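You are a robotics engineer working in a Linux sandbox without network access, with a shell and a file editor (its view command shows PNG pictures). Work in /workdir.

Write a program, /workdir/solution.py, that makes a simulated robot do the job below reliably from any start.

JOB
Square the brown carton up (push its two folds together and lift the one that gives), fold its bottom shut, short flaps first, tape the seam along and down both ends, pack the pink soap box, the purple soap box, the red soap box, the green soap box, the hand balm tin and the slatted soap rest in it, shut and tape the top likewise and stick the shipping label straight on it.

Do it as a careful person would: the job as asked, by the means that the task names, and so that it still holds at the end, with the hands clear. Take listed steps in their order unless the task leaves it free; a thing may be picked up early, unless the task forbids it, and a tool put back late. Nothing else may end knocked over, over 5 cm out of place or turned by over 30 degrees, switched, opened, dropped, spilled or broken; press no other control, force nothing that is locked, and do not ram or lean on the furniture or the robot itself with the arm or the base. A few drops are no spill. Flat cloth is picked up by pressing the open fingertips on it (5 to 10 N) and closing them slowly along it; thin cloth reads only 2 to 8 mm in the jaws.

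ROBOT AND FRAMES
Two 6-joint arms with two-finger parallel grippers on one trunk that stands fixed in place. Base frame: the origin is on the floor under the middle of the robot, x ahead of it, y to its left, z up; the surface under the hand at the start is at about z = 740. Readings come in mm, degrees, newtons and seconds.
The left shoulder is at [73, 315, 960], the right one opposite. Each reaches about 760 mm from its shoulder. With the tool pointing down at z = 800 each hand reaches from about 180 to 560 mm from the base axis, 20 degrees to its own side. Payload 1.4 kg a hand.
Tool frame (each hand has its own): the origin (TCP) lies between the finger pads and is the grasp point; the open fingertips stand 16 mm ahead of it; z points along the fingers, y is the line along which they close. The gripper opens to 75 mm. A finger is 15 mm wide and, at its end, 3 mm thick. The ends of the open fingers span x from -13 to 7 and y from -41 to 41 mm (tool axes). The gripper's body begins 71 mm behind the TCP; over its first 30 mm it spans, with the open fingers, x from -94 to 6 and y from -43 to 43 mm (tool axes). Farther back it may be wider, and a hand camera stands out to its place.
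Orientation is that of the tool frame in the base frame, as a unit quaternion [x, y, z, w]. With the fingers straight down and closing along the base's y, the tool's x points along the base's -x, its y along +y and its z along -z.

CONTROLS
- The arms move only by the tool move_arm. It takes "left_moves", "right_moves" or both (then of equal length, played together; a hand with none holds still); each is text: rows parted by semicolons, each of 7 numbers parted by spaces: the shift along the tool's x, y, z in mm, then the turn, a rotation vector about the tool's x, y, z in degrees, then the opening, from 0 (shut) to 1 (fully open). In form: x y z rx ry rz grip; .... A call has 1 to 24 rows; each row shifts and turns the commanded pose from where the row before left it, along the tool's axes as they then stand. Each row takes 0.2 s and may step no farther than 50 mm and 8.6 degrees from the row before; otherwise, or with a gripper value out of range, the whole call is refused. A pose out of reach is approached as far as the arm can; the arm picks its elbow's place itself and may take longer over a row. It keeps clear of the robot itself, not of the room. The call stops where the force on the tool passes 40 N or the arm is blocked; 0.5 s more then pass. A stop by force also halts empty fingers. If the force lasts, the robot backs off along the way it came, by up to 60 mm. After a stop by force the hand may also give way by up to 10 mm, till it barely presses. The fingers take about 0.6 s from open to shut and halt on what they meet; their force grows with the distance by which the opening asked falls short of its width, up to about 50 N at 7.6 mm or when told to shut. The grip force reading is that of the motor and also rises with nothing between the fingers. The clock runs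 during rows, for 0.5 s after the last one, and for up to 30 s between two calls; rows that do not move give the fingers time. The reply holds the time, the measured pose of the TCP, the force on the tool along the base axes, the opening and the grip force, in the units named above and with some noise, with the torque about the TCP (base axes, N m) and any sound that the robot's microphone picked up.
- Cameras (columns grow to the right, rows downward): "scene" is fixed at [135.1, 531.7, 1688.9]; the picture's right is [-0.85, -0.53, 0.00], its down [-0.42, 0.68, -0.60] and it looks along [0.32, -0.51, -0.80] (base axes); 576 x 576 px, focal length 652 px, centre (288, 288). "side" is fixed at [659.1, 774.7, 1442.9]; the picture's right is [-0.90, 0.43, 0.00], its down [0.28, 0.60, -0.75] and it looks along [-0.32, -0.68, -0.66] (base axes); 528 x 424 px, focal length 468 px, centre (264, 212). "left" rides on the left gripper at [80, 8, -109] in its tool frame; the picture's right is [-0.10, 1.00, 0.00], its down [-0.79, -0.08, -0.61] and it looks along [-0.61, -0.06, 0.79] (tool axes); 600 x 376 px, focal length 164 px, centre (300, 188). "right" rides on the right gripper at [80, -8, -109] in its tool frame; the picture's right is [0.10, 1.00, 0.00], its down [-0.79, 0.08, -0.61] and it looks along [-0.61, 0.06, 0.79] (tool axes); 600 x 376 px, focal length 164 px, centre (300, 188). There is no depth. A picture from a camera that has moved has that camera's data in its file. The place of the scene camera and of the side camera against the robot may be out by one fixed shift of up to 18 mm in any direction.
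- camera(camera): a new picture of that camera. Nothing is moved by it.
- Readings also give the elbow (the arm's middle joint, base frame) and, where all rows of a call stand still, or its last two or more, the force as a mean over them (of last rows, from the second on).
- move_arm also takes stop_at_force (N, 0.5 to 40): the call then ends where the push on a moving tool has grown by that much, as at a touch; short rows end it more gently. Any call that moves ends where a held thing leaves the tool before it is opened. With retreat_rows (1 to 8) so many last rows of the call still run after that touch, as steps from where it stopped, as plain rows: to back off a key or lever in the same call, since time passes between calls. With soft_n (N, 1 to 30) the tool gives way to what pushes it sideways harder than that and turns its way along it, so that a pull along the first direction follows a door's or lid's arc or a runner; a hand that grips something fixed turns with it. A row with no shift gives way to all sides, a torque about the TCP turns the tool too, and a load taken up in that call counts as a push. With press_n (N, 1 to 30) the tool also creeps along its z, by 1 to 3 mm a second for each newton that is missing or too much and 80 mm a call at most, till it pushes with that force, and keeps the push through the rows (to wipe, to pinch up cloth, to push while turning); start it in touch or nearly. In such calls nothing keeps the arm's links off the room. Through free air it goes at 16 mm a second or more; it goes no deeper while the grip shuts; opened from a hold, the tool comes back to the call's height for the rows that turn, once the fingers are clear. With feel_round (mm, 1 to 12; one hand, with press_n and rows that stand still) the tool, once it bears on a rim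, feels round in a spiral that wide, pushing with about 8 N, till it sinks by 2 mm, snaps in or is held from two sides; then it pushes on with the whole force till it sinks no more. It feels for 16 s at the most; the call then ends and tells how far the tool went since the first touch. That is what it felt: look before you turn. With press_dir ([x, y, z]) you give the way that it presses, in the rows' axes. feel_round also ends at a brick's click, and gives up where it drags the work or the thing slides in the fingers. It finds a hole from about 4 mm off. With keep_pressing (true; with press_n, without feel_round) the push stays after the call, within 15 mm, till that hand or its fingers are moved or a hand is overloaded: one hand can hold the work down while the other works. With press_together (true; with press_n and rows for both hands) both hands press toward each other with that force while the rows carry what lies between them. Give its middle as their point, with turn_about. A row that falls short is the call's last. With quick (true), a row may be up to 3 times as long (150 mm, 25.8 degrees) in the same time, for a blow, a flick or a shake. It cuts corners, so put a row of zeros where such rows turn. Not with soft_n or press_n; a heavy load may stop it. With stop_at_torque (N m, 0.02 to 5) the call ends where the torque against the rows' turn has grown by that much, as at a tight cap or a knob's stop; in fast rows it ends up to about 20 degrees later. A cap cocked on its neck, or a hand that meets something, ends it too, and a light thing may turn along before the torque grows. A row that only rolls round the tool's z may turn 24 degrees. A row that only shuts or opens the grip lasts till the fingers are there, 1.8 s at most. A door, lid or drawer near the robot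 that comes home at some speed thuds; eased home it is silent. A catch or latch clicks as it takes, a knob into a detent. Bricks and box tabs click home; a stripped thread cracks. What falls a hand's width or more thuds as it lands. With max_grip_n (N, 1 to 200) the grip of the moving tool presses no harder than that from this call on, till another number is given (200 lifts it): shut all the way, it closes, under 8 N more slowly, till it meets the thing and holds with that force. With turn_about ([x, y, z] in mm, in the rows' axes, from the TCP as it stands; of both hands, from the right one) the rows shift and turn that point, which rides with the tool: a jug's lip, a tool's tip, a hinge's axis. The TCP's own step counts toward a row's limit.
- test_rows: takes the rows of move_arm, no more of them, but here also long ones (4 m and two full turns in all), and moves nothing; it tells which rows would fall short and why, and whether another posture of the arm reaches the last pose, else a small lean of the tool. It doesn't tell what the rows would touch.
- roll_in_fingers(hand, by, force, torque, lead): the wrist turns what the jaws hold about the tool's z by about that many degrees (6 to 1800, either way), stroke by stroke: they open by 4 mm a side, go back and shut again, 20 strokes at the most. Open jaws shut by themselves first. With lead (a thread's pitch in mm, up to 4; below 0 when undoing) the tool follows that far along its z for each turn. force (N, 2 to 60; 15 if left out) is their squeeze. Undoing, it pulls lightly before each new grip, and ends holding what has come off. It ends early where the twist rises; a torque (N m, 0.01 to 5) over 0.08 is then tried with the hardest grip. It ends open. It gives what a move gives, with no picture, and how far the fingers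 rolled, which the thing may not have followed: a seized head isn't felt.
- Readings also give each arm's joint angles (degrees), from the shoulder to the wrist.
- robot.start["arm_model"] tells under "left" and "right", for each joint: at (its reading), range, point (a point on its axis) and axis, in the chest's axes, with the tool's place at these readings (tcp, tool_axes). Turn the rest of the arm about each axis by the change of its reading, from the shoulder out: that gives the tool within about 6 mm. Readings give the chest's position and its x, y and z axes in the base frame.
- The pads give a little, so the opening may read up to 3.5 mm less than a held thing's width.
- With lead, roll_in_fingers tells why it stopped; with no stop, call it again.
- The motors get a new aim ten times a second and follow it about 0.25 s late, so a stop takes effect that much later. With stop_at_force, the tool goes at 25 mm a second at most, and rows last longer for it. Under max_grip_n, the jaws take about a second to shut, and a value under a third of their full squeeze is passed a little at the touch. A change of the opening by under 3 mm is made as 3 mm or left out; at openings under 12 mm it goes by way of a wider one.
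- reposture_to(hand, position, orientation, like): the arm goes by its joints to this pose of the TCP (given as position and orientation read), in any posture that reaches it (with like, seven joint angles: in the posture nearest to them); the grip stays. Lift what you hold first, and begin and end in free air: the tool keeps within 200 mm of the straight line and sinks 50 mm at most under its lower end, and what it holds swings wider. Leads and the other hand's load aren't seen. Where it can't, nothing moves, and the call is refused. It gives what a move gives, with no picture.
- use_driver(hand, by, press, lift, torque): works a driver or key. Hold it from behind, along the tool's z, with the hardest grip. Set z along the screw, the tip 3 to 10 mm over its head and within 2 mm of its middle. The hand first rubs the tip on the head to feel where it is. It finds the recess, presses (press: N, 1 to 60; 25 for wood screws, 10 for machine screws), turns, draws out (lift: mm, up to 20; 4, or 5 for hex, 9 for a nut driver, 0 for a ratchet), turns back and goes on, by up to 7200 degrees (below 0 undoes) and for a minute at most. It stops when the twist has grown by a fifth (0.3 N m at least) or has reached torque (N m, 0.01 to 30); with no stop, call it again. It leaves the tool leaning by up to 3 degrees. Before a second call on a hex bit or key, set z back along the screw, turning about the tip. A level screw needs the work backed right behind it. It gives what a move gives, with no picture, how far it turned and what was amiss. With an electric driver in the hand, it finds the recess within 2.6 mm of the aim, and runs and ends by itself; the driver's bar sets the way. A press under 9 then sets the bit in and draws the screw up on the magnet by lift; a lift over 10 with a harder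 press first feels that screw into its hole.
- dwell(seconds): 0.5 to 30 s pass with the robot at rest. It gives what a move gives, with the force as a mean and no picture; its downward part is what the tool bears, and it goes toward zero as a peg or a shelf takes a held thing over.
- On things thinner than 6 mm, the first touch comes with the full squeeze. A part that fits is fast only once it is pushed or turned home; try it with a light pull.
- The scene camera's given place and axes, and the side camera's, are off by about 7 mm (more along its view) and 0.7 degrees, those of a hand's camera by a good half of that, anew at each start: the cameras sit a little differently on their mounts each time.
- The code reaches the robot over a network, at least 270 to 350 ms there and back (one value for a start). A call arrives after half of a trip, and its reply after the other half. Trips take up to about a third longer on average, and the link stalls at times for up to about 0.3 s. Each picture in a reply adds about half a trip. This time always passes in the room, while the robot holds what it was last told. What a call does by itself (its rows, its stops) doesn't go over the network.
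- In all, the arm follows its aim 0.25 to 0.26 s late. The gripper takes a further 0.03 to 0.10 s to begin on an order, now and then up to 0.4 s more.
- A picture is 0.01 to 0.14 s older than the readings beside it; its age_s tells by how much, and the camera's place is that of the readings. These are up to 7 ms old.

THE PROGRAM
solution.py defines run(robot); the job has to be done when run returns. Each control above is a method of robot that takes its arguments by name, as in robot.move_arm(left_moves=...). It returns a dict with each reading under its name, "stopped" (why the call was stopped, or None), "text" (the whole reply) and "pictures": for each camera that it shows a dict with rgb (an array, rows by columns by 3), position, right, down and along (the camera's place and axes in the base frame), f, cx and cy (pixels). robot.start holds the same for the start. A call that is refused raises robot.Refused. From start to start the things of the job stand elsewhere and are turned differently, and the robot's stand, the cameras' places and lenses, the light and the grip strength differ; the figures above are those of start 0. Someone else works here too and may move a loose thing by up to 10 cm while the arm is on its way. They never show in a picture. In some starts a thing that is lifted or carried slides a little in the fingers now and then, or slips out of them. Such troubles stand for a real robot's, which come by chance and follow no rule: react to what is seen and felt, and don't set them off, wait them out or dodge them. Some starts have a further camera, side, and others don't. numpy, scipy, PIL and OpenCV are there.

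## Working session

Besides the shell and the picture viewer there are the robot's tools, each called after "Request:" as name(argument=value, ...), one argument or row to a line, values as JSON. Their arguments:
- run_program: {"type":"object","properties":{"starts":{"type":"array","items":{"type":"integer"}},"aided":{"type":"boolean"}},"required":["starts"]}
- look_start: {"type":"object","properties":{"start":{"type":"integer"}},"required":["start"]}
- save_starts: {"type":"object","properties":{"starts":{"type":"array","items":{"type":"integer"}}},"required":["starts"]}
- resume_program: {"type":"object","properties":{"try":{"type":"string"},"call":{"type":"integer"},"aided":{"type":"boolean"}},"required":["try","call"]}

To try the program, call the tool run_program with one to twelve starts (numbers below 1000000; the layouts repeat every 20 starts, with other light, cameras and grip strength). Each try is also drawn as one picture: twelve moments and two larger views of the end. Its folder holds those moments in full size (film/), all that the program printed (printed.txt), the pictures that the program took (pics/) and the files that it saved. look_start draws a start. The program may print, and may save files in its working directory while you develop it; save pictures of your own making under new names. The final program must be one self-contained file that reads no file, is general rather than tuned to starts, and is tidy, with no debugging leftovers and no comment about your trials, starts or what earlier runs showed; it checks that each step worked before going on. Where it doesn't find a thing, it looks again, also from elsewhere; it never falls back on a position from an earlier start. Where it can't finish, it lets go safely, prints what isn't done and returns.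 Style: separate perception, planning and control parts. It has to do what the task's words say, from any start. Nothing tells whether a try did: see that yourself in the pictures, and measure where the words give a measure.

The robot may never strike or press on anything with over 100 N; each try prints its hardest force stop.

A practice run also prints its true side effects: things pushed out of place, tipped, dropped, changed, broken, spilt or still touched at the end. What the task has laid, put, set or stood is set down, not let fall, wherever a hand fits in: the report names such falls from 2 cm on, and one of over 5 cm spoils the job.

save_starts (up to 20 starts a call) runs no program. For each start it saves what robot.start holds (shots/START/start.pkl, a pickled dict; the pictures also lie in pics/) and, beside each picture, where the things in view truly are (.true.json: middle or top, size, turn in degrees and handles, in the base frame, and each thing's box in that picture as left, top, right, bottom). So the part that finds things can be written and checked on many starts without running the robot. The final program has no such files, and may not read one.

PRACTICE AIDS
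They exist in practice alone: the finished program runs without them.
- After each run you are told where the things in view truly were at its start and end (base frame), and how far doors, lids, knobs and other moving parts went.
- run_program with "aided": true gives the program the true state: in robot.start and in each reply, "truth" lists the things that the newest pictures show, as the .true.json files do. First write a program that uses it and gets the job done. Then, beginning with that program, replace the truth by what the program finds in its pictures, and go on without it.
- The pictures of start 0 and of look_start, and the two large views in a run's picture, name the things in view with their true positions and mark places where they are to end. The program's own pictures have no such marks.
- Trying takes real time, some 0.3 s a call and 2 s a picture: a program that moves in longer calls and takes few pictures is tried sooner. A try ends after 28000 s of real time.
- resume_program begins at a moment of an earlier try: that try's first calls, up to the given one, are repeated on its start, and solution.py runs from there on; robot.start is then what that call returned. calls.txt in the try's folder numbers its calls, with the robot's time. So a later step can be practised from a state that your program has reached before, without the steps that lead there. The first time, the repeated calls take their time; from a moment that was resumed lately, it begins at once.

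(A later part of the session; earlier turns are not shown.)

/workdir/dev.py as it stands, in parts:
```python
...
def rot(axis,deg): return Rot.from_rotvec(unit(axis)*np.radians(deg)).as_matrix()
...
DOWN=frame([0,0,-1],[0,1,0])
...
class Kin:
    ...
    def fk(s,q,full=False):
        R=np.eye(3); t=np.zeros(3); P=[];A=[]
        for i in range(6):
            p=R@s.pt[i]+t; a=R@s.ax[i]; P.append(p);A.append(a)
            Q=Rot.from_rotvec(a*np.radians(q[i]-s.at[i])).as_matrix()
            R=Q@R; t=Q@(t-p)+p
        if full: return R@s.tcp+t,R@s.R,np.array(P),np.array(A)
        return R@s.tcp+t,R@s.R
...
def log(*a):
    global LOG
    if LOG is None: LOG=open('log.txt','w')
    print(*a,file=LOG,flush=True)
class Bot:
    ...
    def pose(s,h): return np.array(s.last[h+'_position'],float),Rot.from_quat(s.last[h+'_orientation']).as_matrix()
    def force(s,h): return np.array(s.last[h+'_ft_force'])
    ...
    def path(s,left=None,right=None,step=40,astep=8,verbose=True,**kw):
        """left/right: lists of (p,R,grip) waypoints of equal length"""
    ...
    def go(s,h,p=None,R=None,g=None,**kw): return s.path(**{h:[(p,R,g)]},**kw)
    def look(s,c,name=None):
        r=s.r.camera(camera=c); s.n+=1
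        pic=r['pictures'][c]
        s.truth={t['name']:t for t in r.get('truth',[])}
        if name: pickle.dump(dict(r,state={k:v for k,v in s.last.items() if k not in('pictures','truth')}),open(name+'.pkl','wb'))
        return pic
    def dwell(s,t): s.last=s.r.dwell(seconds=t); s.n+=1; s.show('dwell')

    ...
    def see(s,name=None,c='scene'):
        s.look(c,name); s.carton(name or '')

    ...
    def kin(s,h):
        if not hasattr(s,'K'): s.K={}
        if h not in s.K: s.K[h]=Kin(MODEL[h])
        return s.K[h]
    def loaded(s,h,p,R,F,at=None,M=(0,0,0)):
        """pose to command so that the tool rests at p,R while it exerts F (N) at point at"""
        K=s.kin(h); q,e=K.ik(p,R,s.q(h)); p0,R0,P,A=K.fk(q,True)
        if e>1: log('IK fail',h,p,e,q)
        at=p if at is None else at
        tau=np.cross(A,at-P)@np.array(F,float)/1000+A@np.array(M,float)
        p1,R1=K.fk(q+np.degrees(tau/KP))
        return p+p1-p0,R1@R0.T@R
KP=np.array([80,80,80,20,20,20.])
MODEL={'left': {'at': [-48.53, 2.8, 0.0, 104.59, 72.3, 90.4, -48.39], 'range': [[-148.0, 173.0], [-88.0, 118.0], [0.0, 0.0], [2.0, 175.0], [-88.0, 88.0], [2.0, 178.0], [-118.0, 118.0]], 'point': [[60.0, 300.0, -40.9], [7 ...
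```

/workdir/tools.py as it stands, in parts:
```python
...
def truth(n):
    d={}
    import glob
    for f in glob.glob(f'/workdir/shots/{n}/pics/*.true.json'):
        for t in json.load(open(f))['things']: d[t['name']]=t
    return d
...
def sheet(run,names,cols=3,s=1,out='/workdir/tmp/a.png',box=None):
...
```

```bash
cd /workdir; ./lg | tail -n +4
```

```text
[2] l t=4.7 p=[382.7 184.3 756.3] err=[-1. 0.2 10.8] rerr=[-0.2 0.1 -0.1] F=[ 1.7 -0.6 -0.7] w=0.0 stopped in row 1 (left hand): the force on the tool changed 
[3] r t=6.6 p=[ 400.2 -223.5 755.4] err=[2.3 0.5 9.9] rerr=[-0.3 0.3 0.1] F=[ 0.5 -0.9 0.3] w=0.0 stopped in row 1 (right hand): the force on the tool changed
[4] l t=7.6 p=[383. 184.3 757.4] err=[-0.7 0.2 -0.9] rerr=[-0.2 0.1 -0.1] F=[-0.3 -0.3 -1.1] w=0.0 
[4] r t=7.6 p=[ 397.3 -224. 756.3] err=[-0.6 -0. -1.1] rerr=[-0.2 -0.2 0.1] F=[ 2.6 -0.5 -1.4] w=0.0 
[5] l t=8.8 p=[384.7 171.4 758.6] err=[0.5 1.3 0.3] rerr=[-0.1 -0.1 -0.3] F=[-1.5 0.6 0.8] w=0.0 
[5] r t=8.8 p=[ 396.1 -212.5 756.6] err=[-1.4 -0.5 -0.8] rerr=[-0.2 -0.2 0.2] F=[-1.3 -0.4 -0.2] w=0.0 
 tips [array([ 0.6, 107.3, 3.1]), array([ -1.4, -268.5, 1.1])]
[6] l t=10.1 p=[383.6 171.7 756.7] err=[0.3 6.5 0.4] rerr=[ 1.6 -0.2 0.3] F=[0.2 3.7 5.9] w=0.0 
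[6] r t=10.1 p=[ 396.6 -218.6 755.3] err=[-0.2 -4.6 -2.1] rerr=[-1.8 -0.3 0.2] F=[-1.7 -1.9 1.5] w=0.0 
 tips [array([ -0.5, 104.5, 2.5]), array([ -1.2, -271.4, 1.1])]
[7] l t=11.4 p=[383.4 170.1 756.9] err=[-0.2 12.6 -2.3] rerr=[3.4 0.2 0.1] F=[-2.3 9.7 8.1] w=0.0 
[7] r t=11.4 p=[ 396.5 -217.7 755.4] err=[ 1.3 -11.8 -4. ] rerr=[-3.2 -0.5 0.2] F=[-1.1 -7.1 3.7] w=0.0 
 tips [array([ -0.9, 103. , 2.6]), array([ -1.3, -270.5, 1.2])]
[8] l t=12.8 p=[383.3 168.7 757.2] err=[-0.5 18.9 -5. ] rerr=[ 5.2 -0.3 -0. ] F=[ 2.3 13.1 8.4] w=0.0 
[8] r t=12.8 p=[ 396.2 -216.3 755.1] err=[ 2.7 -18.3 -6.4] rerr=[-5.3 -1.3 0.9] F=[ -0.3 -11.1 4.9] w=0.0 
 tips [array([ -0.9, 101.7, 2.8]), array([ -1.6, -269.3, 0.8])]
[11] l t=15.0 p=[383. 167.8 757.4] err=[-0.5 22.9 -6.4] rerr=[ 6.4 -0.1 -0.3] F=[ 0.4 15.3 9.9] w=0.0 
[11] r t=15.0 p=[ 394.9 -216.1 759.7] err=[ 2.5 -23.5 -11.7] rerr=[-7. -2. 1.3] F=[ -0.1 -11.7 -2. ] w=0.0 
 tips [array([ -1.4, 100.9, 3. ]), array([ -2.9, -269.3, 5.3])]
 carton F10_8 {'pose': ([388.0, 56.0, 743.0], -88.0, 0), 'RW': 2, 'LW': 2, 'BW': 178, 'RBF': 0, 'LTF': 0, 'LBF': 0}
[13] l t=16.8 p=[382.9 167.7 757.3] err=[-0.4 22.6 -6.1] rerr=[ 6.3 -0.2 -0.3] F=[ 2.5 15.7 10.2] w=0.0 
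[13] r t=16.8 p=[ 394.5 -216.2 767.3] err=[ 1.9 -23.7 -12.5] rerr=[-7.2 -1.7 1.5] F=[ 0.2 -11.8 -1.2] w=0.0 
 tips [array([ -1.5, 100.8, 2.9]), array([ -3.4, -269.4, 12.8])]
 carton F10_16 {'pose': ([388.0, 56.0, 745.0], -88.0, 2), 'LW': 2, 'RW': 2, 'BW': 178, 'LTF': 0, 'RBF': 0, 'LBF': 0}
[15] l t=18.6 p=[382.4 165.7 757.3] err=[ -0.3 33.1 -10.9] rerr=[ 9.5 -0.5 -0.1] F=[ 1.2 19.5 13. ] w=0.0 
[15] r t=18.6 p=[ 393.1 -214.9 766.8] err=[ 3.6 -35.5 -17.3] rerr=[-10.5 -2.4 1.7] F=[ 1.5 -16.2 -0.2] w=0.0 
 tips [array([-2. , 99.1, 2.8]), array([ -4.8, -268.3, 12.2])]
 carton F15_16 {'pose': ([387.0, 55.0, 745.0], -88.0, 2), 'LW': 2, 'RW': 2, 'BW': 178, 'LTF': 0, 'RBF': 0, 'LBF': 0}
[17] l t=20.4 p=[382. 163.4 757.7] err=[ 0.3 43.1 -15.6] rerr=[13. -0.9 -0. ] F=[ 2.1 25.8 12.5] w=0.0 
[17] r t=20.4 p=[ 390.1 -213.1 766. ] err=[ 4.1 -46.5 -22.7] rerr=[-14. -3.2 2.4] F=[ 0.4 -23.8 0.4] w=0.0 
 tips [array([-2.5, 97.1, 3.1]), array([ -8. , -266.7, 11.3])]
 carton F20_16 {'pose': ([386.0, 55.0, 744.0], -89.0, 1), 'LW': 2, 'RW': 2, 'BW': 178, 'LTF': 0, 'RBF': 0, 'LBF': 0}
[19] l t=22.2 p=[381.3 161.3 757.6] err=[ 1.1 53.1 -21. ] rerr=[15.8 -1.6 0.2] F=[ 0. 31.1 14.1] w=0.0 
[19] r t=22.2 p=[ 386.8 -212.1 764.6] err=[ 4.6 -58. -28.9] rerr=[-17.7 -3.9 3.2] F=[ 3.4 -27.5 -0.4] w=0.0 
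 tips [array([-3.3, 95.2, 2.9]), array([ -11.5, -266. , 9.7])]
 carton F25_16 {'pose': ([385.0, 54.0, 744.0], -89.0, 1), 'LW': 2, 'RW': 2, 'BW': 178, 'LTF': 0, 'RBF': 0, 'LBF': 0}
[21] l t=24.5 p=[381.7 167.6 755.8] err=[ 3.1 58. -19.4] rerr=[17.6 -2. -0.3] F=[0.6 4.1 5.9] w=0.0 stopped in row 4 (left hand): the force on the tool passed i
[21] r t=24.5 p=[ 382.7 -218.1 784.4] err=[ -0.6 -65. -36.6] rerr=[-20.8 -3.1 4.4] F=[ 0.3 -0.1 0. ] w=0.0 stopped in row 4 (left hand): the force on the tool passed i
 TEXT ['stops so far: 1, the hardest at 42 N']
 tips [array([ -2.6, 102.1, 0.9]), array([ -16.1, -272.6, 29.3])]
 carton F25_40 {'pose': ([383.0, 53.0, 742.0], -90.0, 0), 'LW': 2, 'RW': 2, 'BW': 178, 'LBF': 0, 'LTF': 0, 'RBF': 0, 'BTF': 0}
```

```bash
cd /workdir; sed -i 's/KP=np.array(\[80,80,80,20,20,20.\])/KP=np.array([80,80,80,17,17,17.])/' dev.py; cat > exp.py <<'EOF'
def run(robot):
    b=Bot(robot)
    yaw=2; c=np.array([388,60,740.]); Q=rot(Z,yaw)
    P=lambda x,y,z: c+Q@np.array([x,y,z],float)
    Rl=Q@rot(X,-15)@DOWN; Rr=Q@rot(X,15)@DOWN
    L=lambda y,z,R=Rl:(P(0,y,z)-16*R[:,2],R,0)
    def LF(h,y,z,R,F): return (*b.loaded(h,L(y,z,R)[0],R,Q@np.array(F),P(0,y,z)),0)
    b.path(left=[L(120,100),L(120,15)],right=[L(-280,100,Rr),L(-280,15,Rr)])
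    b.go('left',*L(120,-10),stop_at_force=4); zl=(b.pose('left')[0]+16*Rl[:,2])[2]-740
    b.go('right',*L(-280,-10,Rr),stop_at_force=4); zr=(b.pose('right')[0]+16*Rr[:,2])[2]-740
    b.path(left=[L(120,zl+2)],right=[L(-280,zr+2,Rr)])
    def tips(): log('   tips',[Q.T@(b.pose(h)[0]+16*b.pose(h)[1][:,2]-c)-[0,0,z] for h,z in(('left',zl),('right',zr))])
    b.path(left=[L(101,zl+2)],right=[L(-285,zr+2,Rr)]); tips()
    Rl=Q@rot(X,-30)@DOWN; Rr=Q@rot(X,25)@DOWN
    for hl,hr in ((2.5,8.5),(2.5,10),(3.5,7)):
        b.path(left=[L(105,zl+hl,Rl)],right=[L(-280,zr+hr,Rr)]); tips()
        b.path(left=[L(101,zl+hl,Rl)],right=[L(-276,zr+hr,Rr)]); tips()
        for F,dz in ((3,0),(8,0),(15,0),(22,0),(22,15),(28,15)):
            b.path(left=[LF('left',102-F*.25,zl+hl,Rl,[0,-F,0])],right=[LF('right',-274+F*.2,zr+hr+dz,Rr,[0,F,F*dz/380])],step=8,verbose=False); tips(); log(b.force('left'),b.force('right'))
            if F>10:
                b.see(f'F{F}_{dz}')
                if b.truth['brown carton left wall']['now']>4: return
        b.path(left=[LF('left',101,zl+hl,Rl,[0,-8,0]),L(105,zl+hl,Rl)],right=[LF('right',-272,zr+hr,Rr,[0,8,0]),L(-280,zr+hr,Rr)],step=8)
EOF
cat dev.py exp.py > solution.py
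```

```text
(no output)
```

Request:
run_program(
  starts=[3],
  aided=true,
)

```text
start 3: the program ran to its end; ended at 20 s after 15 calls; force stops 0; side effects: pk carton is still touched; pk carton right is still touched; pk carton back is still touched; pk carton left is still touched; picture: runs/011_start3/film.png
truly, at the start (base frame, mm): pink soap box middle [342.0, 325.0, 766.0], turned -79.0 degrees; brown carton inside top [344.0, 58.0, 823.0], turned -88.0 degrees; purple soap box middle [355.0, 236.0, 766.0], turned -81.0 degrees; red soap box middle [454.0, 340.0, 766.0], turned -83.0 degrees; green soap box middle [467.0, 251.0, 766.0], turned -85.0 degrees; hand balm tin middle [553.0, 356.0, 763.0], turned -82.0 degrees; slatted soap rest middle [581.0, 267.0, 760.0], turned 8.0 degrees; shipping label middle [521.0, -464.0, 826.0], turned -95.0 degrees; brown carton back bottom flap middle [302.0, -103.0, 751.0], turned to 0.0 degrees (shut 90.0, open 0.0); brown carton back wall middle [394.0, -100.0, 751.0], turned to 178.0 degrees (shut 90.0, open 0.0); brown carton front bottom flap middle [297.0, 57.0, 742.0], turned to 0.0 degrees (shut 90.0, open 0.0); brown carton left bottom flap middle [300.0, 87.0, 748.0], turned to 0.0 degrees (shut 90.0, open 0.0); brown carton right wall middle [395.0, -130.0, 745.0], turned to 2.0 degrees (shut 90.0, open 0.0); order board middle [460.0, 296.0, 745.0], turned -82.0 degrees; brown carton left wall middle [388.0, 90.0, 748.0], turned to 2.0 degrees (shut 90.0, open 0.0); brown carton back top flap middle [485.0, -97.0, 751.0], turned to 0.0 degrees (shut 90.0, open 0.0)
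truly, at the end (base frame, mm): pink soap box middle [342.0, 325.0, 766.0], turned -79.0 degrees; brown carton inside top [340.0, 52.0, 823.0], turned -90.0 degrees; purple soap box middle [355.0, 236.0, 766.0], turned -81.0 degrees; red soap box middle [454.0, 340.0, 766.0], turned -83.0 degrees; green soap box middle [467.0, 251.0, 766.0], turned -85.0 degrees; hand balm tin middle [553.0, 356.0, 763.0], turned -82.0 degrees; slatted soap rest middle [581.0, 267.0, 760.0], turned 8.0 degrees; shipping label middle [521.0, -464.0, 826.0], turned -95.0 degrees; brown carton left wall middle [385.0, 82.0, 753.0], turned to 5.4 degrees (shut 90.0, open 0.0); brown carton right wall middle [385.0, -138.0, 749.0], turned to 5.4 degrees (shut 90.0, open 0.0); brown carton back wall middle [385.0, -107.0, 761.0], turned to 174.6 degrees (shut 90.0, open 0.0); brown carton left top flap middle [472.0, 82.0, 753.0], turned to 0.0 degrees (shut 90.0, open 0.0); brown carton left bottom flap middle [297.0, 82.0, 753.0], turned to 0.0 degrees (shut 90.0, open 0.0); brown carton right bottom flap middle [297.0, -138.0, 749.0], turned to -0.0 degrees (shut 90.0, open 0.0); order board middle [460.0, 296.0, 745.0], turned -82.0 degrees; brown carton back top flap middle [476.0, -107.0, 761.0], turned to 0.0 degrees (shut 90.0, open 0.0)
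truly, parts that move: brown carton back bottom flap turns from 90 (shut) to 0 (open) degrees: 0 at the start, 0 to 0 on the way, 0 at the end; brown carton back wall turns from 90 (shut) to 0 (open) degrees: 178 at the start, 174.6 to 178 on the way, 174.6 at the end; brown carton front bottom flap turns from 90 (shut) to 0 (open) degrees: 0 at the start, 0 to 0 on the way, 0 at the end; brown carton left bottom flap turns from 90 (shut) to 0 (open) degrees: 0 at the start, 0 to 0 on the way, 0 at the end; brown carton right wall turns from 90 (shut) to 0 (open) degrees: 2 at the start, 2 to 5.4 on the way, 5.4 at the end; brown carton left wall turns from 90 (shut) to 0 (open) degrees: 2 at the start, 2 to 5.4 on the way, 5.4 at the end; brown carton back top flap turns from 90 (shut) to 0 (open) degrees: 0 at the start, 0 to 0 on the way, 0 at the end; brown carton right top flap turns from 90 (shut) to 0 (open) degrees: -0 at the start, -0 to -0 on the way, -0 at the end
```

```bash
cd /workdir; ./lg | tail -n +8 | grep -v '^\[[0-9]*\] [lr]' | sed "s/array//g; s/, '[LRFB][BT]F.*//"
```

```text
 tips [([ 0.4, 102.6, 2.5]), ([ -0.7, -284.7, 0.7])]
 tips [([ 0.6, 106.8, 2.8]), ([ 0.6, -280.9, 8.5])]
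 tips [([ 0.7, 102.2, 2.1]), ([ -1.1, -278. , 8.2])]
 tips [([ 0.2, 100.2, 3.3]), ([ -1.7, -274.2, 7.5])]
[0.9 5.4 2.4] [ 1.4 -6.4 3.3]
 tips [([-0.3, 98.3, 2.8]), ([ -2.1, -272.2, 7.6])]
[ 0.3 13.9 5.3] [ 1.6 -13.1 6.6]
 tips [([-0.8, 96.2, 2.9]), ([ -2.5, -269. , 7.4])]
[ 2.6 21.8 8.1] [ 3.7 -21.6 12.1]
 carton F15_0 {'LW': 2, 'BW': 178
 tips [([-1.7, 93.5, 2.9]), ([ -3.5, -266.1, 7.2])]
[-0.4 32. 12.6] [ 3.2 -30.1 10.7]
 carton F22_0 {'LW': 2, 'BW': 178
 tips [([-1.6, 92.6, 3. ]), ([ -12.9, -267.7, 18.5])]
[ 1.4 30.4 12.6] [ 3.7 -27. 0.2]
 carton F22_15 {'LW': 5, 'BW': 175
```

```bash
cd /workdir; cat > exp.py <<'EOF'
def run(robot):
    b=Bot(robot)
    yaw=2; c=np.array([388,60,740.]); Q=rot(Z,yaw)
    P=lambda x,y,z: c+Q@np.array([x,y,z],float)
    Rl=Q@rot(X,-15)@DOWN; Rr=Q@rot(X,15)@DOWN
    L=lambda y,z,R=Rl:(P(0,y,z)-16*R[:,2],R,0)
    def LF(h,y,z,R,F): return (*b.loaded(h,L(y,z,R)[0],R,Q@np.array(F),P(0,y,z)),0)
    b.path(left=[L(120,100),L(120,15)],right=[L(-280,100,Rr),L(-280,15,Rr)])
    b.go('left',*L(120,-10),stop_at_force=4); zl=(b.pose('left')[0]+16*Rl[:,2])[2]-740
    b.go('right',*L(-280,-10,Rr),stop_at_force=4); zr=(b.pose('right')[0]+16*Rr[:,2])[2]-740
    b.path(left=[L(120,zl+2)],right=[L(-280,zr+2,Rr)])
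    def tips(): log('   tips',[Q.T@(b.pose(h)[0]+16*b.pose(h)[1][:,2]-c)-[0,0,z] for h,z in(('left',zl),('right',zr))],b.force('left'),b.force('right'))
    b.path(left=[L(101,zl+2)],right=[L(-285,zr+2,Rr)]); tips()
    Rl=Q@rot(X,-30)@DOWN; Rr=Q@rot(X,25)@DOWN
    hl,hr=2.5,8.5
    b.path(left=[L(105,zl+hl,Rl),L(101,zl+hl,Rl)],right=[L(-280,zr+hr,Rr),L(-276,zr+hr,Rr)]); tips()
    for F,dz in ((8,0),(15,0),(15,10),(22,15),(22,30)):
        b.path(left=[LF('left',102-F*.25,zl+hl,Rl,[0,-F,0])],right=[LF('right',-274+F*.2,zr+hr+dz,Rr,[0,F,F*dz/380])],step=8,verbose=False); tips(); b.see()
    for phi,F in ((20,10),(30,4),(45,2),(60,2),(75,2),(90,2)):
        f=np.radians(phi); sh=40*(1-np.cos(f))
        Rl=Q@rot(X,-30-15*phi/90)@DOWN; Rr=Q@rot(X,25)@DOWN
        b.path(left=[LF('left',101-sh,zl+hl+1,Rl,[0,-F,0])],right=[LF('right',-115-sh-157*np.cos(f),zr+2+157*np.sin(f),Rr,[0,F,0])],step=10,verbose=False); tips()
        b.see(f's{phi}')
    b.dwell(2)
    for y in (-180,-230):
        b.go('right',*L(y,150,Rr),step=10); tips(); b.see(f'r{y}')
    b.go('right',*L(-260,200,Rr),step=20)
    for i in range(2):
        b.dwell(3); b.see(f'e{i}')
EOF
cat dev.py exp.py > solution.py; sed -i "s/s.truth={t\['name'\]:t for t in r.get('truth',\[\])}/s.truth={t['name']:t for t in r.get('truth',[])}/" dev.py
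```

```text
(no output)
```

Request:
run_program(
  starts=[3],
  aided=true,
)

```text
start 3: the program ran to its end; ended at 51 s after 38 calls; force stops 0; side effects: pk carton left is still touched; pk purple is still touched; picture: runs/012_start3/film.png
truly, at the start (base frame, mm): pink soap box middle [342.0, 325.0, 766.0], turned -79.0 degrees; brown carton inside top [344.0, 58.0, 823.0], turned -88.0 degrees; purple soap box middle [355.0, 236.0, 766.0], turned -81.0 degrees; red soap box middle [454.0, 340.0, 766.0], turned -83.0 degrees; green soap box middle [467.0, 251.0, 766.0], turned -85.0 degrees; hand balm tin middle [553.0, 356.0, 763.0], turned -82.0 degrees; slatted soap rest middle [581.0, 267.0, 760.0], turned 8.0 degrees; shipping label middle [521.0, -464.0, 826.0], turned -95.0 degrees; brown carton back bottom flap middle [302.0, -103.0, 751.0], turned to 0.0 degrees (shut 90.0, open 0.0); brown carton back wall middle [394.0, -100.0, 751.0], turned to 178.0 degrees (shut 90.0, open 0.0); brown carton front bottom flap middle [297.0, 57.0, 742.0], turned to 0.0 degrees (shut 90.0, open 0.0); brown carton left bottom flap middle [300.0, 87.0, 748.0], turned to 0.0 degrees (shut 90.0, open 0.0); brown carton right wall middle [395.0, -130.0, 745.0], turned to 2.0 degrees (shut 90.0, open 0.0); order board middle [460.0, 296.0, 745.0], turned -82.0 degrees; brown carton left wall middle [388.0, 90.0, 748.0], turned to 2.0 degrees (shut 90.0, open 0.0); brown carton back top flap middle [485.0, -97.0, 751.0], turned to 0.0 degrees (shut 90.0, open 0.0)
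truly, at the end (base frame, mm): pink soap box middle [342.0, 325.0, 766.0], turned -79.0 degrees; brown carton inside top [346.0, 3.0, 828.0], turned -87.0 degrees; purple soap box middle [353.0, 221.0, 766.0], turned -82.0 degrees; red soap box middle [454.0, 340.0, 766.0], turned -83.0 degrees; green soap box middle [467.0, 250.0, 766.0], turned -85.0 degrees; hand balm tin middle [553.0, 356.0, 763.0], turned -82.0 degrees; slatted soap rest middle [581.0, 267.0, 760.0], turned 8.0 degrees; shipping label middle [521.0, -464.0, 826.0], turned -95.0 degrees; brown carton left wall middle [388.0, 52.0, 798.0], turned to 35.0 degrees (shut 90.0, open 0.0); brown carton left top flap middle [475.0, 56.0, 798.0], turned to 0.0 degrees (shut 90.0, open 0.0); brown carton left bottom flap middle [301.0, 47.0, 798.0], turned to 0.0 degrees (shut 90.0, open 0.0); brown carton back wall middle [397.0, -126.0, 836.0], turned to 145.0 degrees (shut 90.0, open 0.0); brown carton front top flap middle [481.0, 13.0, 747.0], turned to 0.1 degrees (shut 90.0, open 0.0); brown carton front bottom flap middle [299.0, 4.0, 747.0], turned to 0.3 degrees (shut 90.0, open 0.0); brown carton back bottom flap middle [306.0, -131.0, 836.0], turned to 0.0 degrees (shut 90.0, open 0.0); brown carton back top flap middle [488.0, -122.0, 836.0], turned to 0.0 degrees (shut 90.0, open 0.0)
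truly, parts that move: brown carton back bottom flap turns from 90 (shut) to 0 (open) degrees: 0 at the start, 0 to 0 on the way, 0 at the end; brown carton back wall turns from 90 (shut) to 0 (open) degrees: 178 at the start, 88.7 to 178 on the way, 145 at the end; brown carton front bottom flap turns from 90 (shut) to 0 (open) degrees: 0 at the start, 0 to 0.3 on the way, 0.3 at the end; brown carton left bottom flap turns from 90 (shut) to 0 (open) degrees: 0 at the start, 0 to 0 on the way, 0 at the end; brown carton right wall turns from 90 (shut) to 0 (open) degrees: 2 at the start, 2 to 91.3 on the way, 35 at the end; brown carton left wall turns from 90 (shut) to 0 (open) degrees: 2 at the start, 2 to 91.3 on the way, 35 at the end; brown carton back top flap turns from 90 (shut) to 0 (open) degrees: 0 at the start, 0 to 0 on the way, 0 at the end; brown carton right top flap turns from 90 (shut) to 0 (open) degrees: -0 at the start, -0 to -0 on the way, -0 at the end
```

```bash
cd /workdir; ./lg | tail -n +8 | grep -v '^\[[0-9]*\] [lrd]' | sed "s/array//g; s/, '[LRFB][BT]F.*//"; python3 -c "
from tools import *
sheet(12,['s20','s45','s60','s90','r-180','r-230','e1'],4,1.4,box=(80,60,400,420))"
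```

```text
 tips [([ 0.4, 102.6, 2.5]), ([ -0.7, -284.7, 0.7])] [-0.9 0.3 0.5] [-0.5 0.4 0.2]
 tips [([ 0.3, 102.9, 2.7]), ([ -0.7, -276.6, 8.2])] [-0.8 -0.4 0.8] [ 0.2 -0.1 0.5]
 tips [([-1.1, 98.3, 2.8]), ([ -2. , -272.6, 6.2])] [-2.3 12.3 4.7] [ 2.9 -11.3 4.4]
 carton {'LW': 2, 'BW': 178
 tips [([-1.3, 95.5, 3.3]), ([ -2.7, -269.6, 5.5])] [ 0.8 22.4 7.5] [ 4.2 -21. 7.3]
 carton {'LW': 2, 'BW': 178
 tips [([-1.5, 95.3, 3.2]), ([ -7.8, -270.4, 12.6])] [ 0.6 22. 5.9] [ 1.6 -18. -1.3]
 carton {'LW': 2, 'BW': 178
 tips [([-2.4, 92.2, 2.9]), ([ -13. , -267.2, 19.4])] [-1.6 28.9 8.5] [ 2.1 -29.2 2.1]
 carton {'LW': 7, 'BW': 173
 tips [([-2.2, 92.2, 2.8]), ([ -14.6, -265.2, 36.9])] [-0.3 29.9 7.4] [ 0.6 -25.9 2.5]
 carton {'LW': 13, 'BW': 167
 tips [([-1.5, 96.6, 2.5]), ([ -11.2, -266.6, 51.1])] [-0.4 10.7 3.1] [ 0.6 -10.8 1.8]
 carton s20 {'LW': 18, 'BW': 162
 tips [([-0.9, 98.1, 2.1]), ([ -5.5, -263.3, 76.1])] [-0.9 5.6 1.6] [ 2.4 -5.8 0.7]
 carton s30 {'LW': 20, 'BW': 160
 tips [([ 0.5, 91.5, 1.3]), ([ -2.2, -243.7, 109.5])] [ 0.8 4.9 -0.3] [ 0.6 -3.4 0.5]
 carton s45 {'LW': 42, 'BW': 138
 tips [([ 0.5, 87.6, 0.9]), ([ -2.5, -218. , 135.1])] [-0.8 9.6 6.7] [ 1. -3.5 -0.3]
 carton s60 {'LW': 55
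 tips [([ 0.5, 77.2, 2.8]), ([ -4.4, -188.4, 155.1])] [-2.9 8.2 13.2] [ 0.9 -5.7 6.6]
 carton s75 {'LW': 72
 tips [([ 1.5, 67. , 6. ]), ([ -5.8, -150.2, 165.2])] [ 1.2 10.2 20.4] [-2. -2.7 5.8]
 carton s90 {'LW': 90, 'RW': 90
 tips [([ 1.3, 64.8, 7. ]), ([ -5.8, -172. , 161.5])] [ 0.3 9.9 19.4] [-2.4 -3.3 13. ]
 carton r-180 {'LW': 84, 'RW': 84
 tips [([-0.2, 60.5, 9.6]), ([ 0.5, -229.2, 151.5])] [ 1.5 6.1 15.5] [-1.3 -0.2 0.1]
 carton r-230 {'LW': 35, 'BW': 145
 carton e0 {'LW': 35
 carton e1 {'LW': 35
```

View /workdir/tmp/a.png

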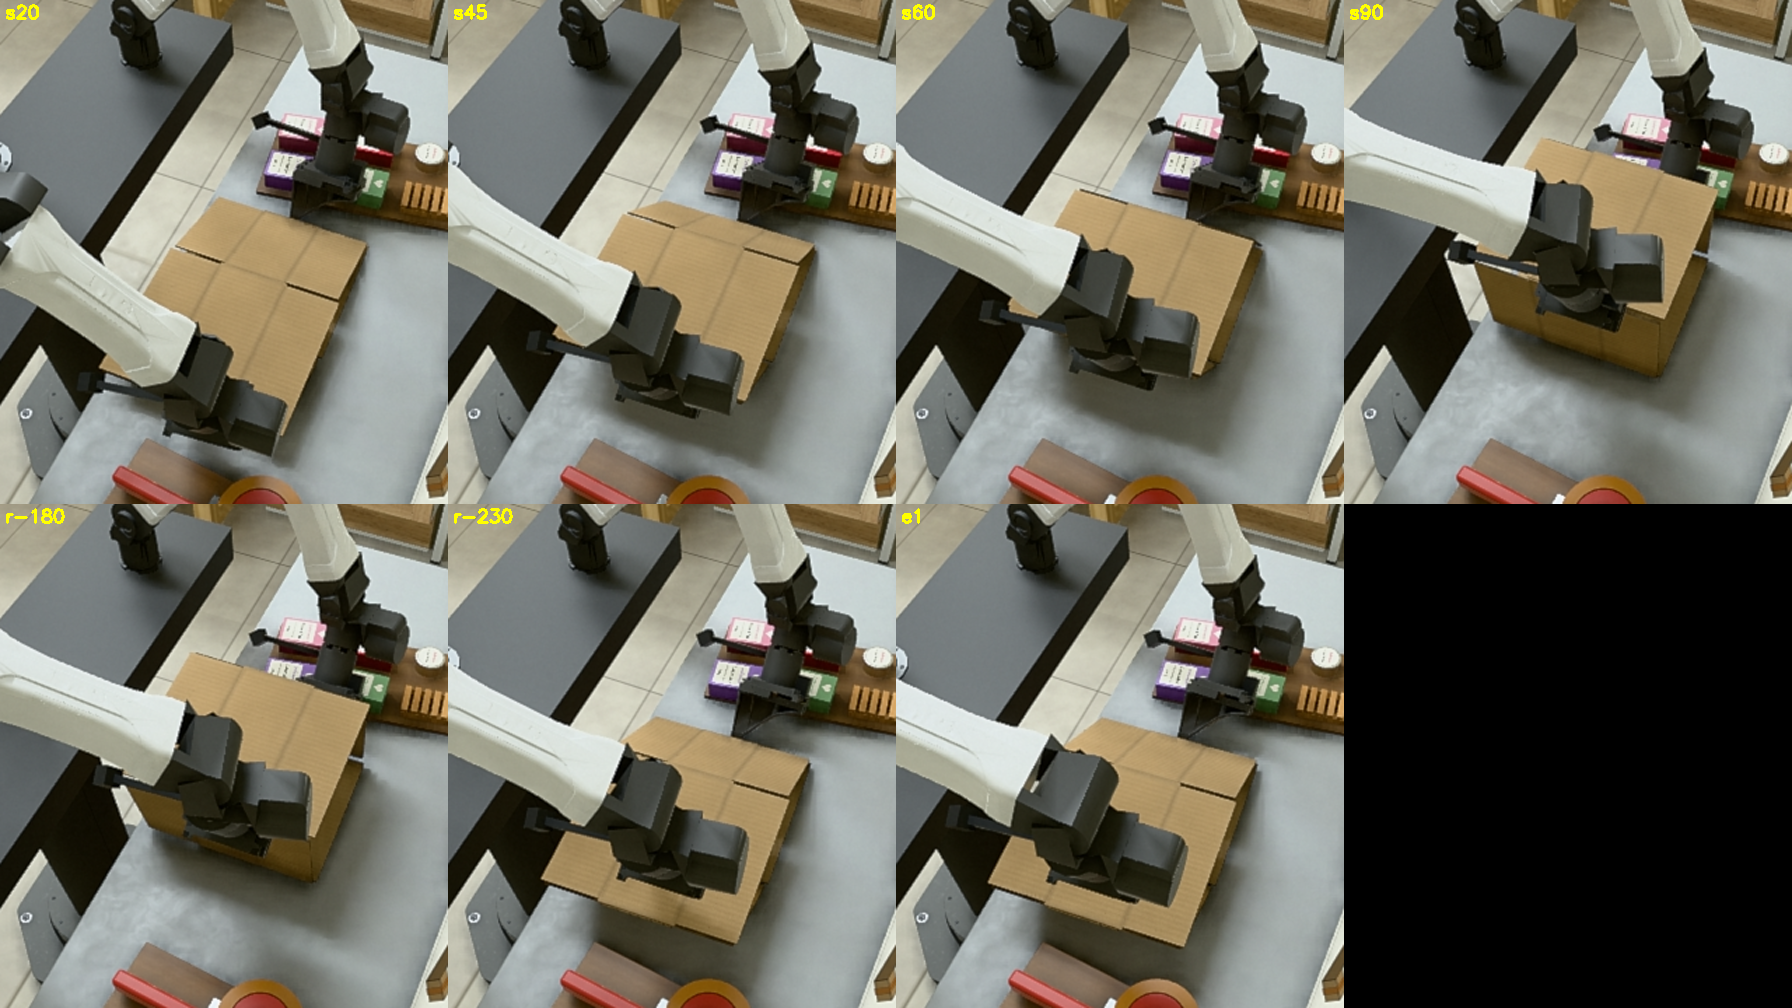

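```bash
cd /workdir
cat > tmp/iks.py <<'EOF'
import sys; sys.path.insert(0,'/workdir')
exec(open('/workdir/dev.py').read())
K=Kin(MODEL['right'])
def aik(p,R,sgn=1):
    # analytic IK, right arm
    w=p-166*R[:,2]-44*R[:,0]   # on j6 axis
    d=w[:2]-[60,-300]; a=np.arctan2(d[1],d[0]); r=np.hypot(*d)-20; z=w[2]-960
    Rl=rot(Z,-np.degrees(a))@R
    t=Rl[:,2]; dl=np.arcsin(np.clip(t[1],-1,1)); pitch=np.arctan2(-t[2],t[0])
    r5=r-74*np.cos(pitch); z5=z+74*np.sin(pitch)
    L1,L2=264,np.hypot(245,60); D=np.hypot(r5,z5)
    if D>L1+L2-3: return None
    al=np.arctan2(z5,r5)+np.arccos((L1*L1+D*D-L2*L2)/(2*L1*D))
    e=np.array([np.cos(al),np.sin(al)])*L1; f=np.arctan2(z5-e[1],r5-e[0])-np.arctan2(60,245)
    j2=90-np.degrees(al); j4=90-j2-np.degrees(f); j5=np.degrees(pitch+f)
    R0=rot(Y,np.degrees(pitch))@rot(Z,np.degrees(dl))@np.array([[0,0,1],[0,1,0],[-1,0,0.]])
    M=R0.T@Rl; j7=np.degrees(np.arctan2(M[1,0],M[0,0]))
    return np.array([np.degrees(a),j2,j4,j5,90-np.degrees(dl),j7])
if __name__=='__main__':
  for q in ([10,20,90,30,60,40],[-20,-10,120,-30,120,-100]):
    print(aik(*K.fk(q)))
  def marg(q): return -99 if q is None else np.min(np.r_[q-K.rng[:,0],K.rng[:,1]-q])
  for flip in (0,1):
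   for gam in (-20,0,20,35,50):
    best=[]
    Rg=rot(Y,-gam)@rot(Z,180*flip)@DOWN  # tool in gun frame
    for cx,cy in ((330,-30),(380,-30),(430,-30)):
     for yaw in range(0,360,15):
      t=rot(Z,yaw)@X # travel
      m=99
      for top in (845,925):
       for s,dz,lean in ((-125,-45,10),(-125,14,5),(0,14,-5),(125,14,-10),(125,-45,-20),(125,-45,10)):
        gx=-Z*np.cos(np.radians(lean))+t*np.sin(np.radians(lean)); gz=np.cross(gx,-t); gz/=np.linalg.norm(gz); G=np.c_[gx,np.cross(gz,gx),gz]
        p=np.array([cx,cy,top+dz])+t*s-G@[200,-32,0]
        m=min(m,marg(aik(p,G@Rg)))
      best.append((round(m),cx,yaw))
    print(flip,gam,sorted(best)[::-1][:9])
EOF
python3 tmp/iks.py
```

```text
[10.  20.1 90.  30.  60.  40. ]
[ -20.    -9.9  119.9  -30.   120.  -100. ]
0 -20 [(-55, 380, 150), (-56, 330, 150), (-56, 330, 120), (-57, 430, 105), (-58, 430, 165), (-58, 430, 150), (-58, 380, 105), (-59, 380, 165), (-59, 330, 135)]
0 0 [(-57, 430, 180), (-57, 430, 165), (-57, 430, 150), (-57, 430, 135), (-57, 430, 120), (-57, 430, 105), (-57, 430, 90), (-57, 430, 75), (-57, 430, 60)]
0 20 [(-32, 330, 180), (-40, 330, 90), (-45, 380, 90), (-47, 430, 165), (-48, 430, 90), (-51, 380, 165), (-55, 330, 165), (-55, 330, 105), (-57, 430, 135)]
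0 35 [(-35, 330, 90), (-37, 380, 165), (-40, 380, 90), (-44, 330, 165), (-53, 430, 150), (-54, 330, 120), (-56, 330, 105), (-57, 380, 150), (-57, 330, 135)]
0 50 [(-49, 330, 120), (-50, 330, 165), (-54, 380, 120), (-55, 380, 135), (-58, 330, 135), (-59, 430, 120), (-59, 380, 150), (-59, 330, 150), (-60, 430, 135)]
1 -20 [(-18, 430, 120), (-19, 430, 135), (-22, 430, 150), (-23, 430, 105), (-25, 380, 135), (-25, 380, 120), (-28, 380, 150), (-31, 330, 135), (-32, 430, 165)]
1 0 [(27, 430, 120), (26, 430, 135), (26, 380, 120), (23, 430, 105), (22, 430, 150), (21, 380, 135), (17, 380, 150), (15, 430, 165), (15, 330, 120)]
1 20 [(46, 430, 120), (44, 430, 135), (40, 380, 120), (37, 380, 135), (35, 430, 150), (34, 430, 105), (34, 380, 150), (33, 330, 120), (31, 330, 135)]
1 35 [(39, 330, 135), (36, 380, 135), (34, 430, 120), (33, 380, 120), (29, 330, 120), (28, 430, 135), (27, 330, 150), (4, 330, 105), (-99, 430, 345)]
1 50 [(11, 330, 135), (-99, 430, 345), (-99, 430, 330), (-99, 430, 315), (-99, 430, 300), (-99, 430, 285), (-99, 430, 270), (-99, 430, 255), (-99, 430, 240)]
```

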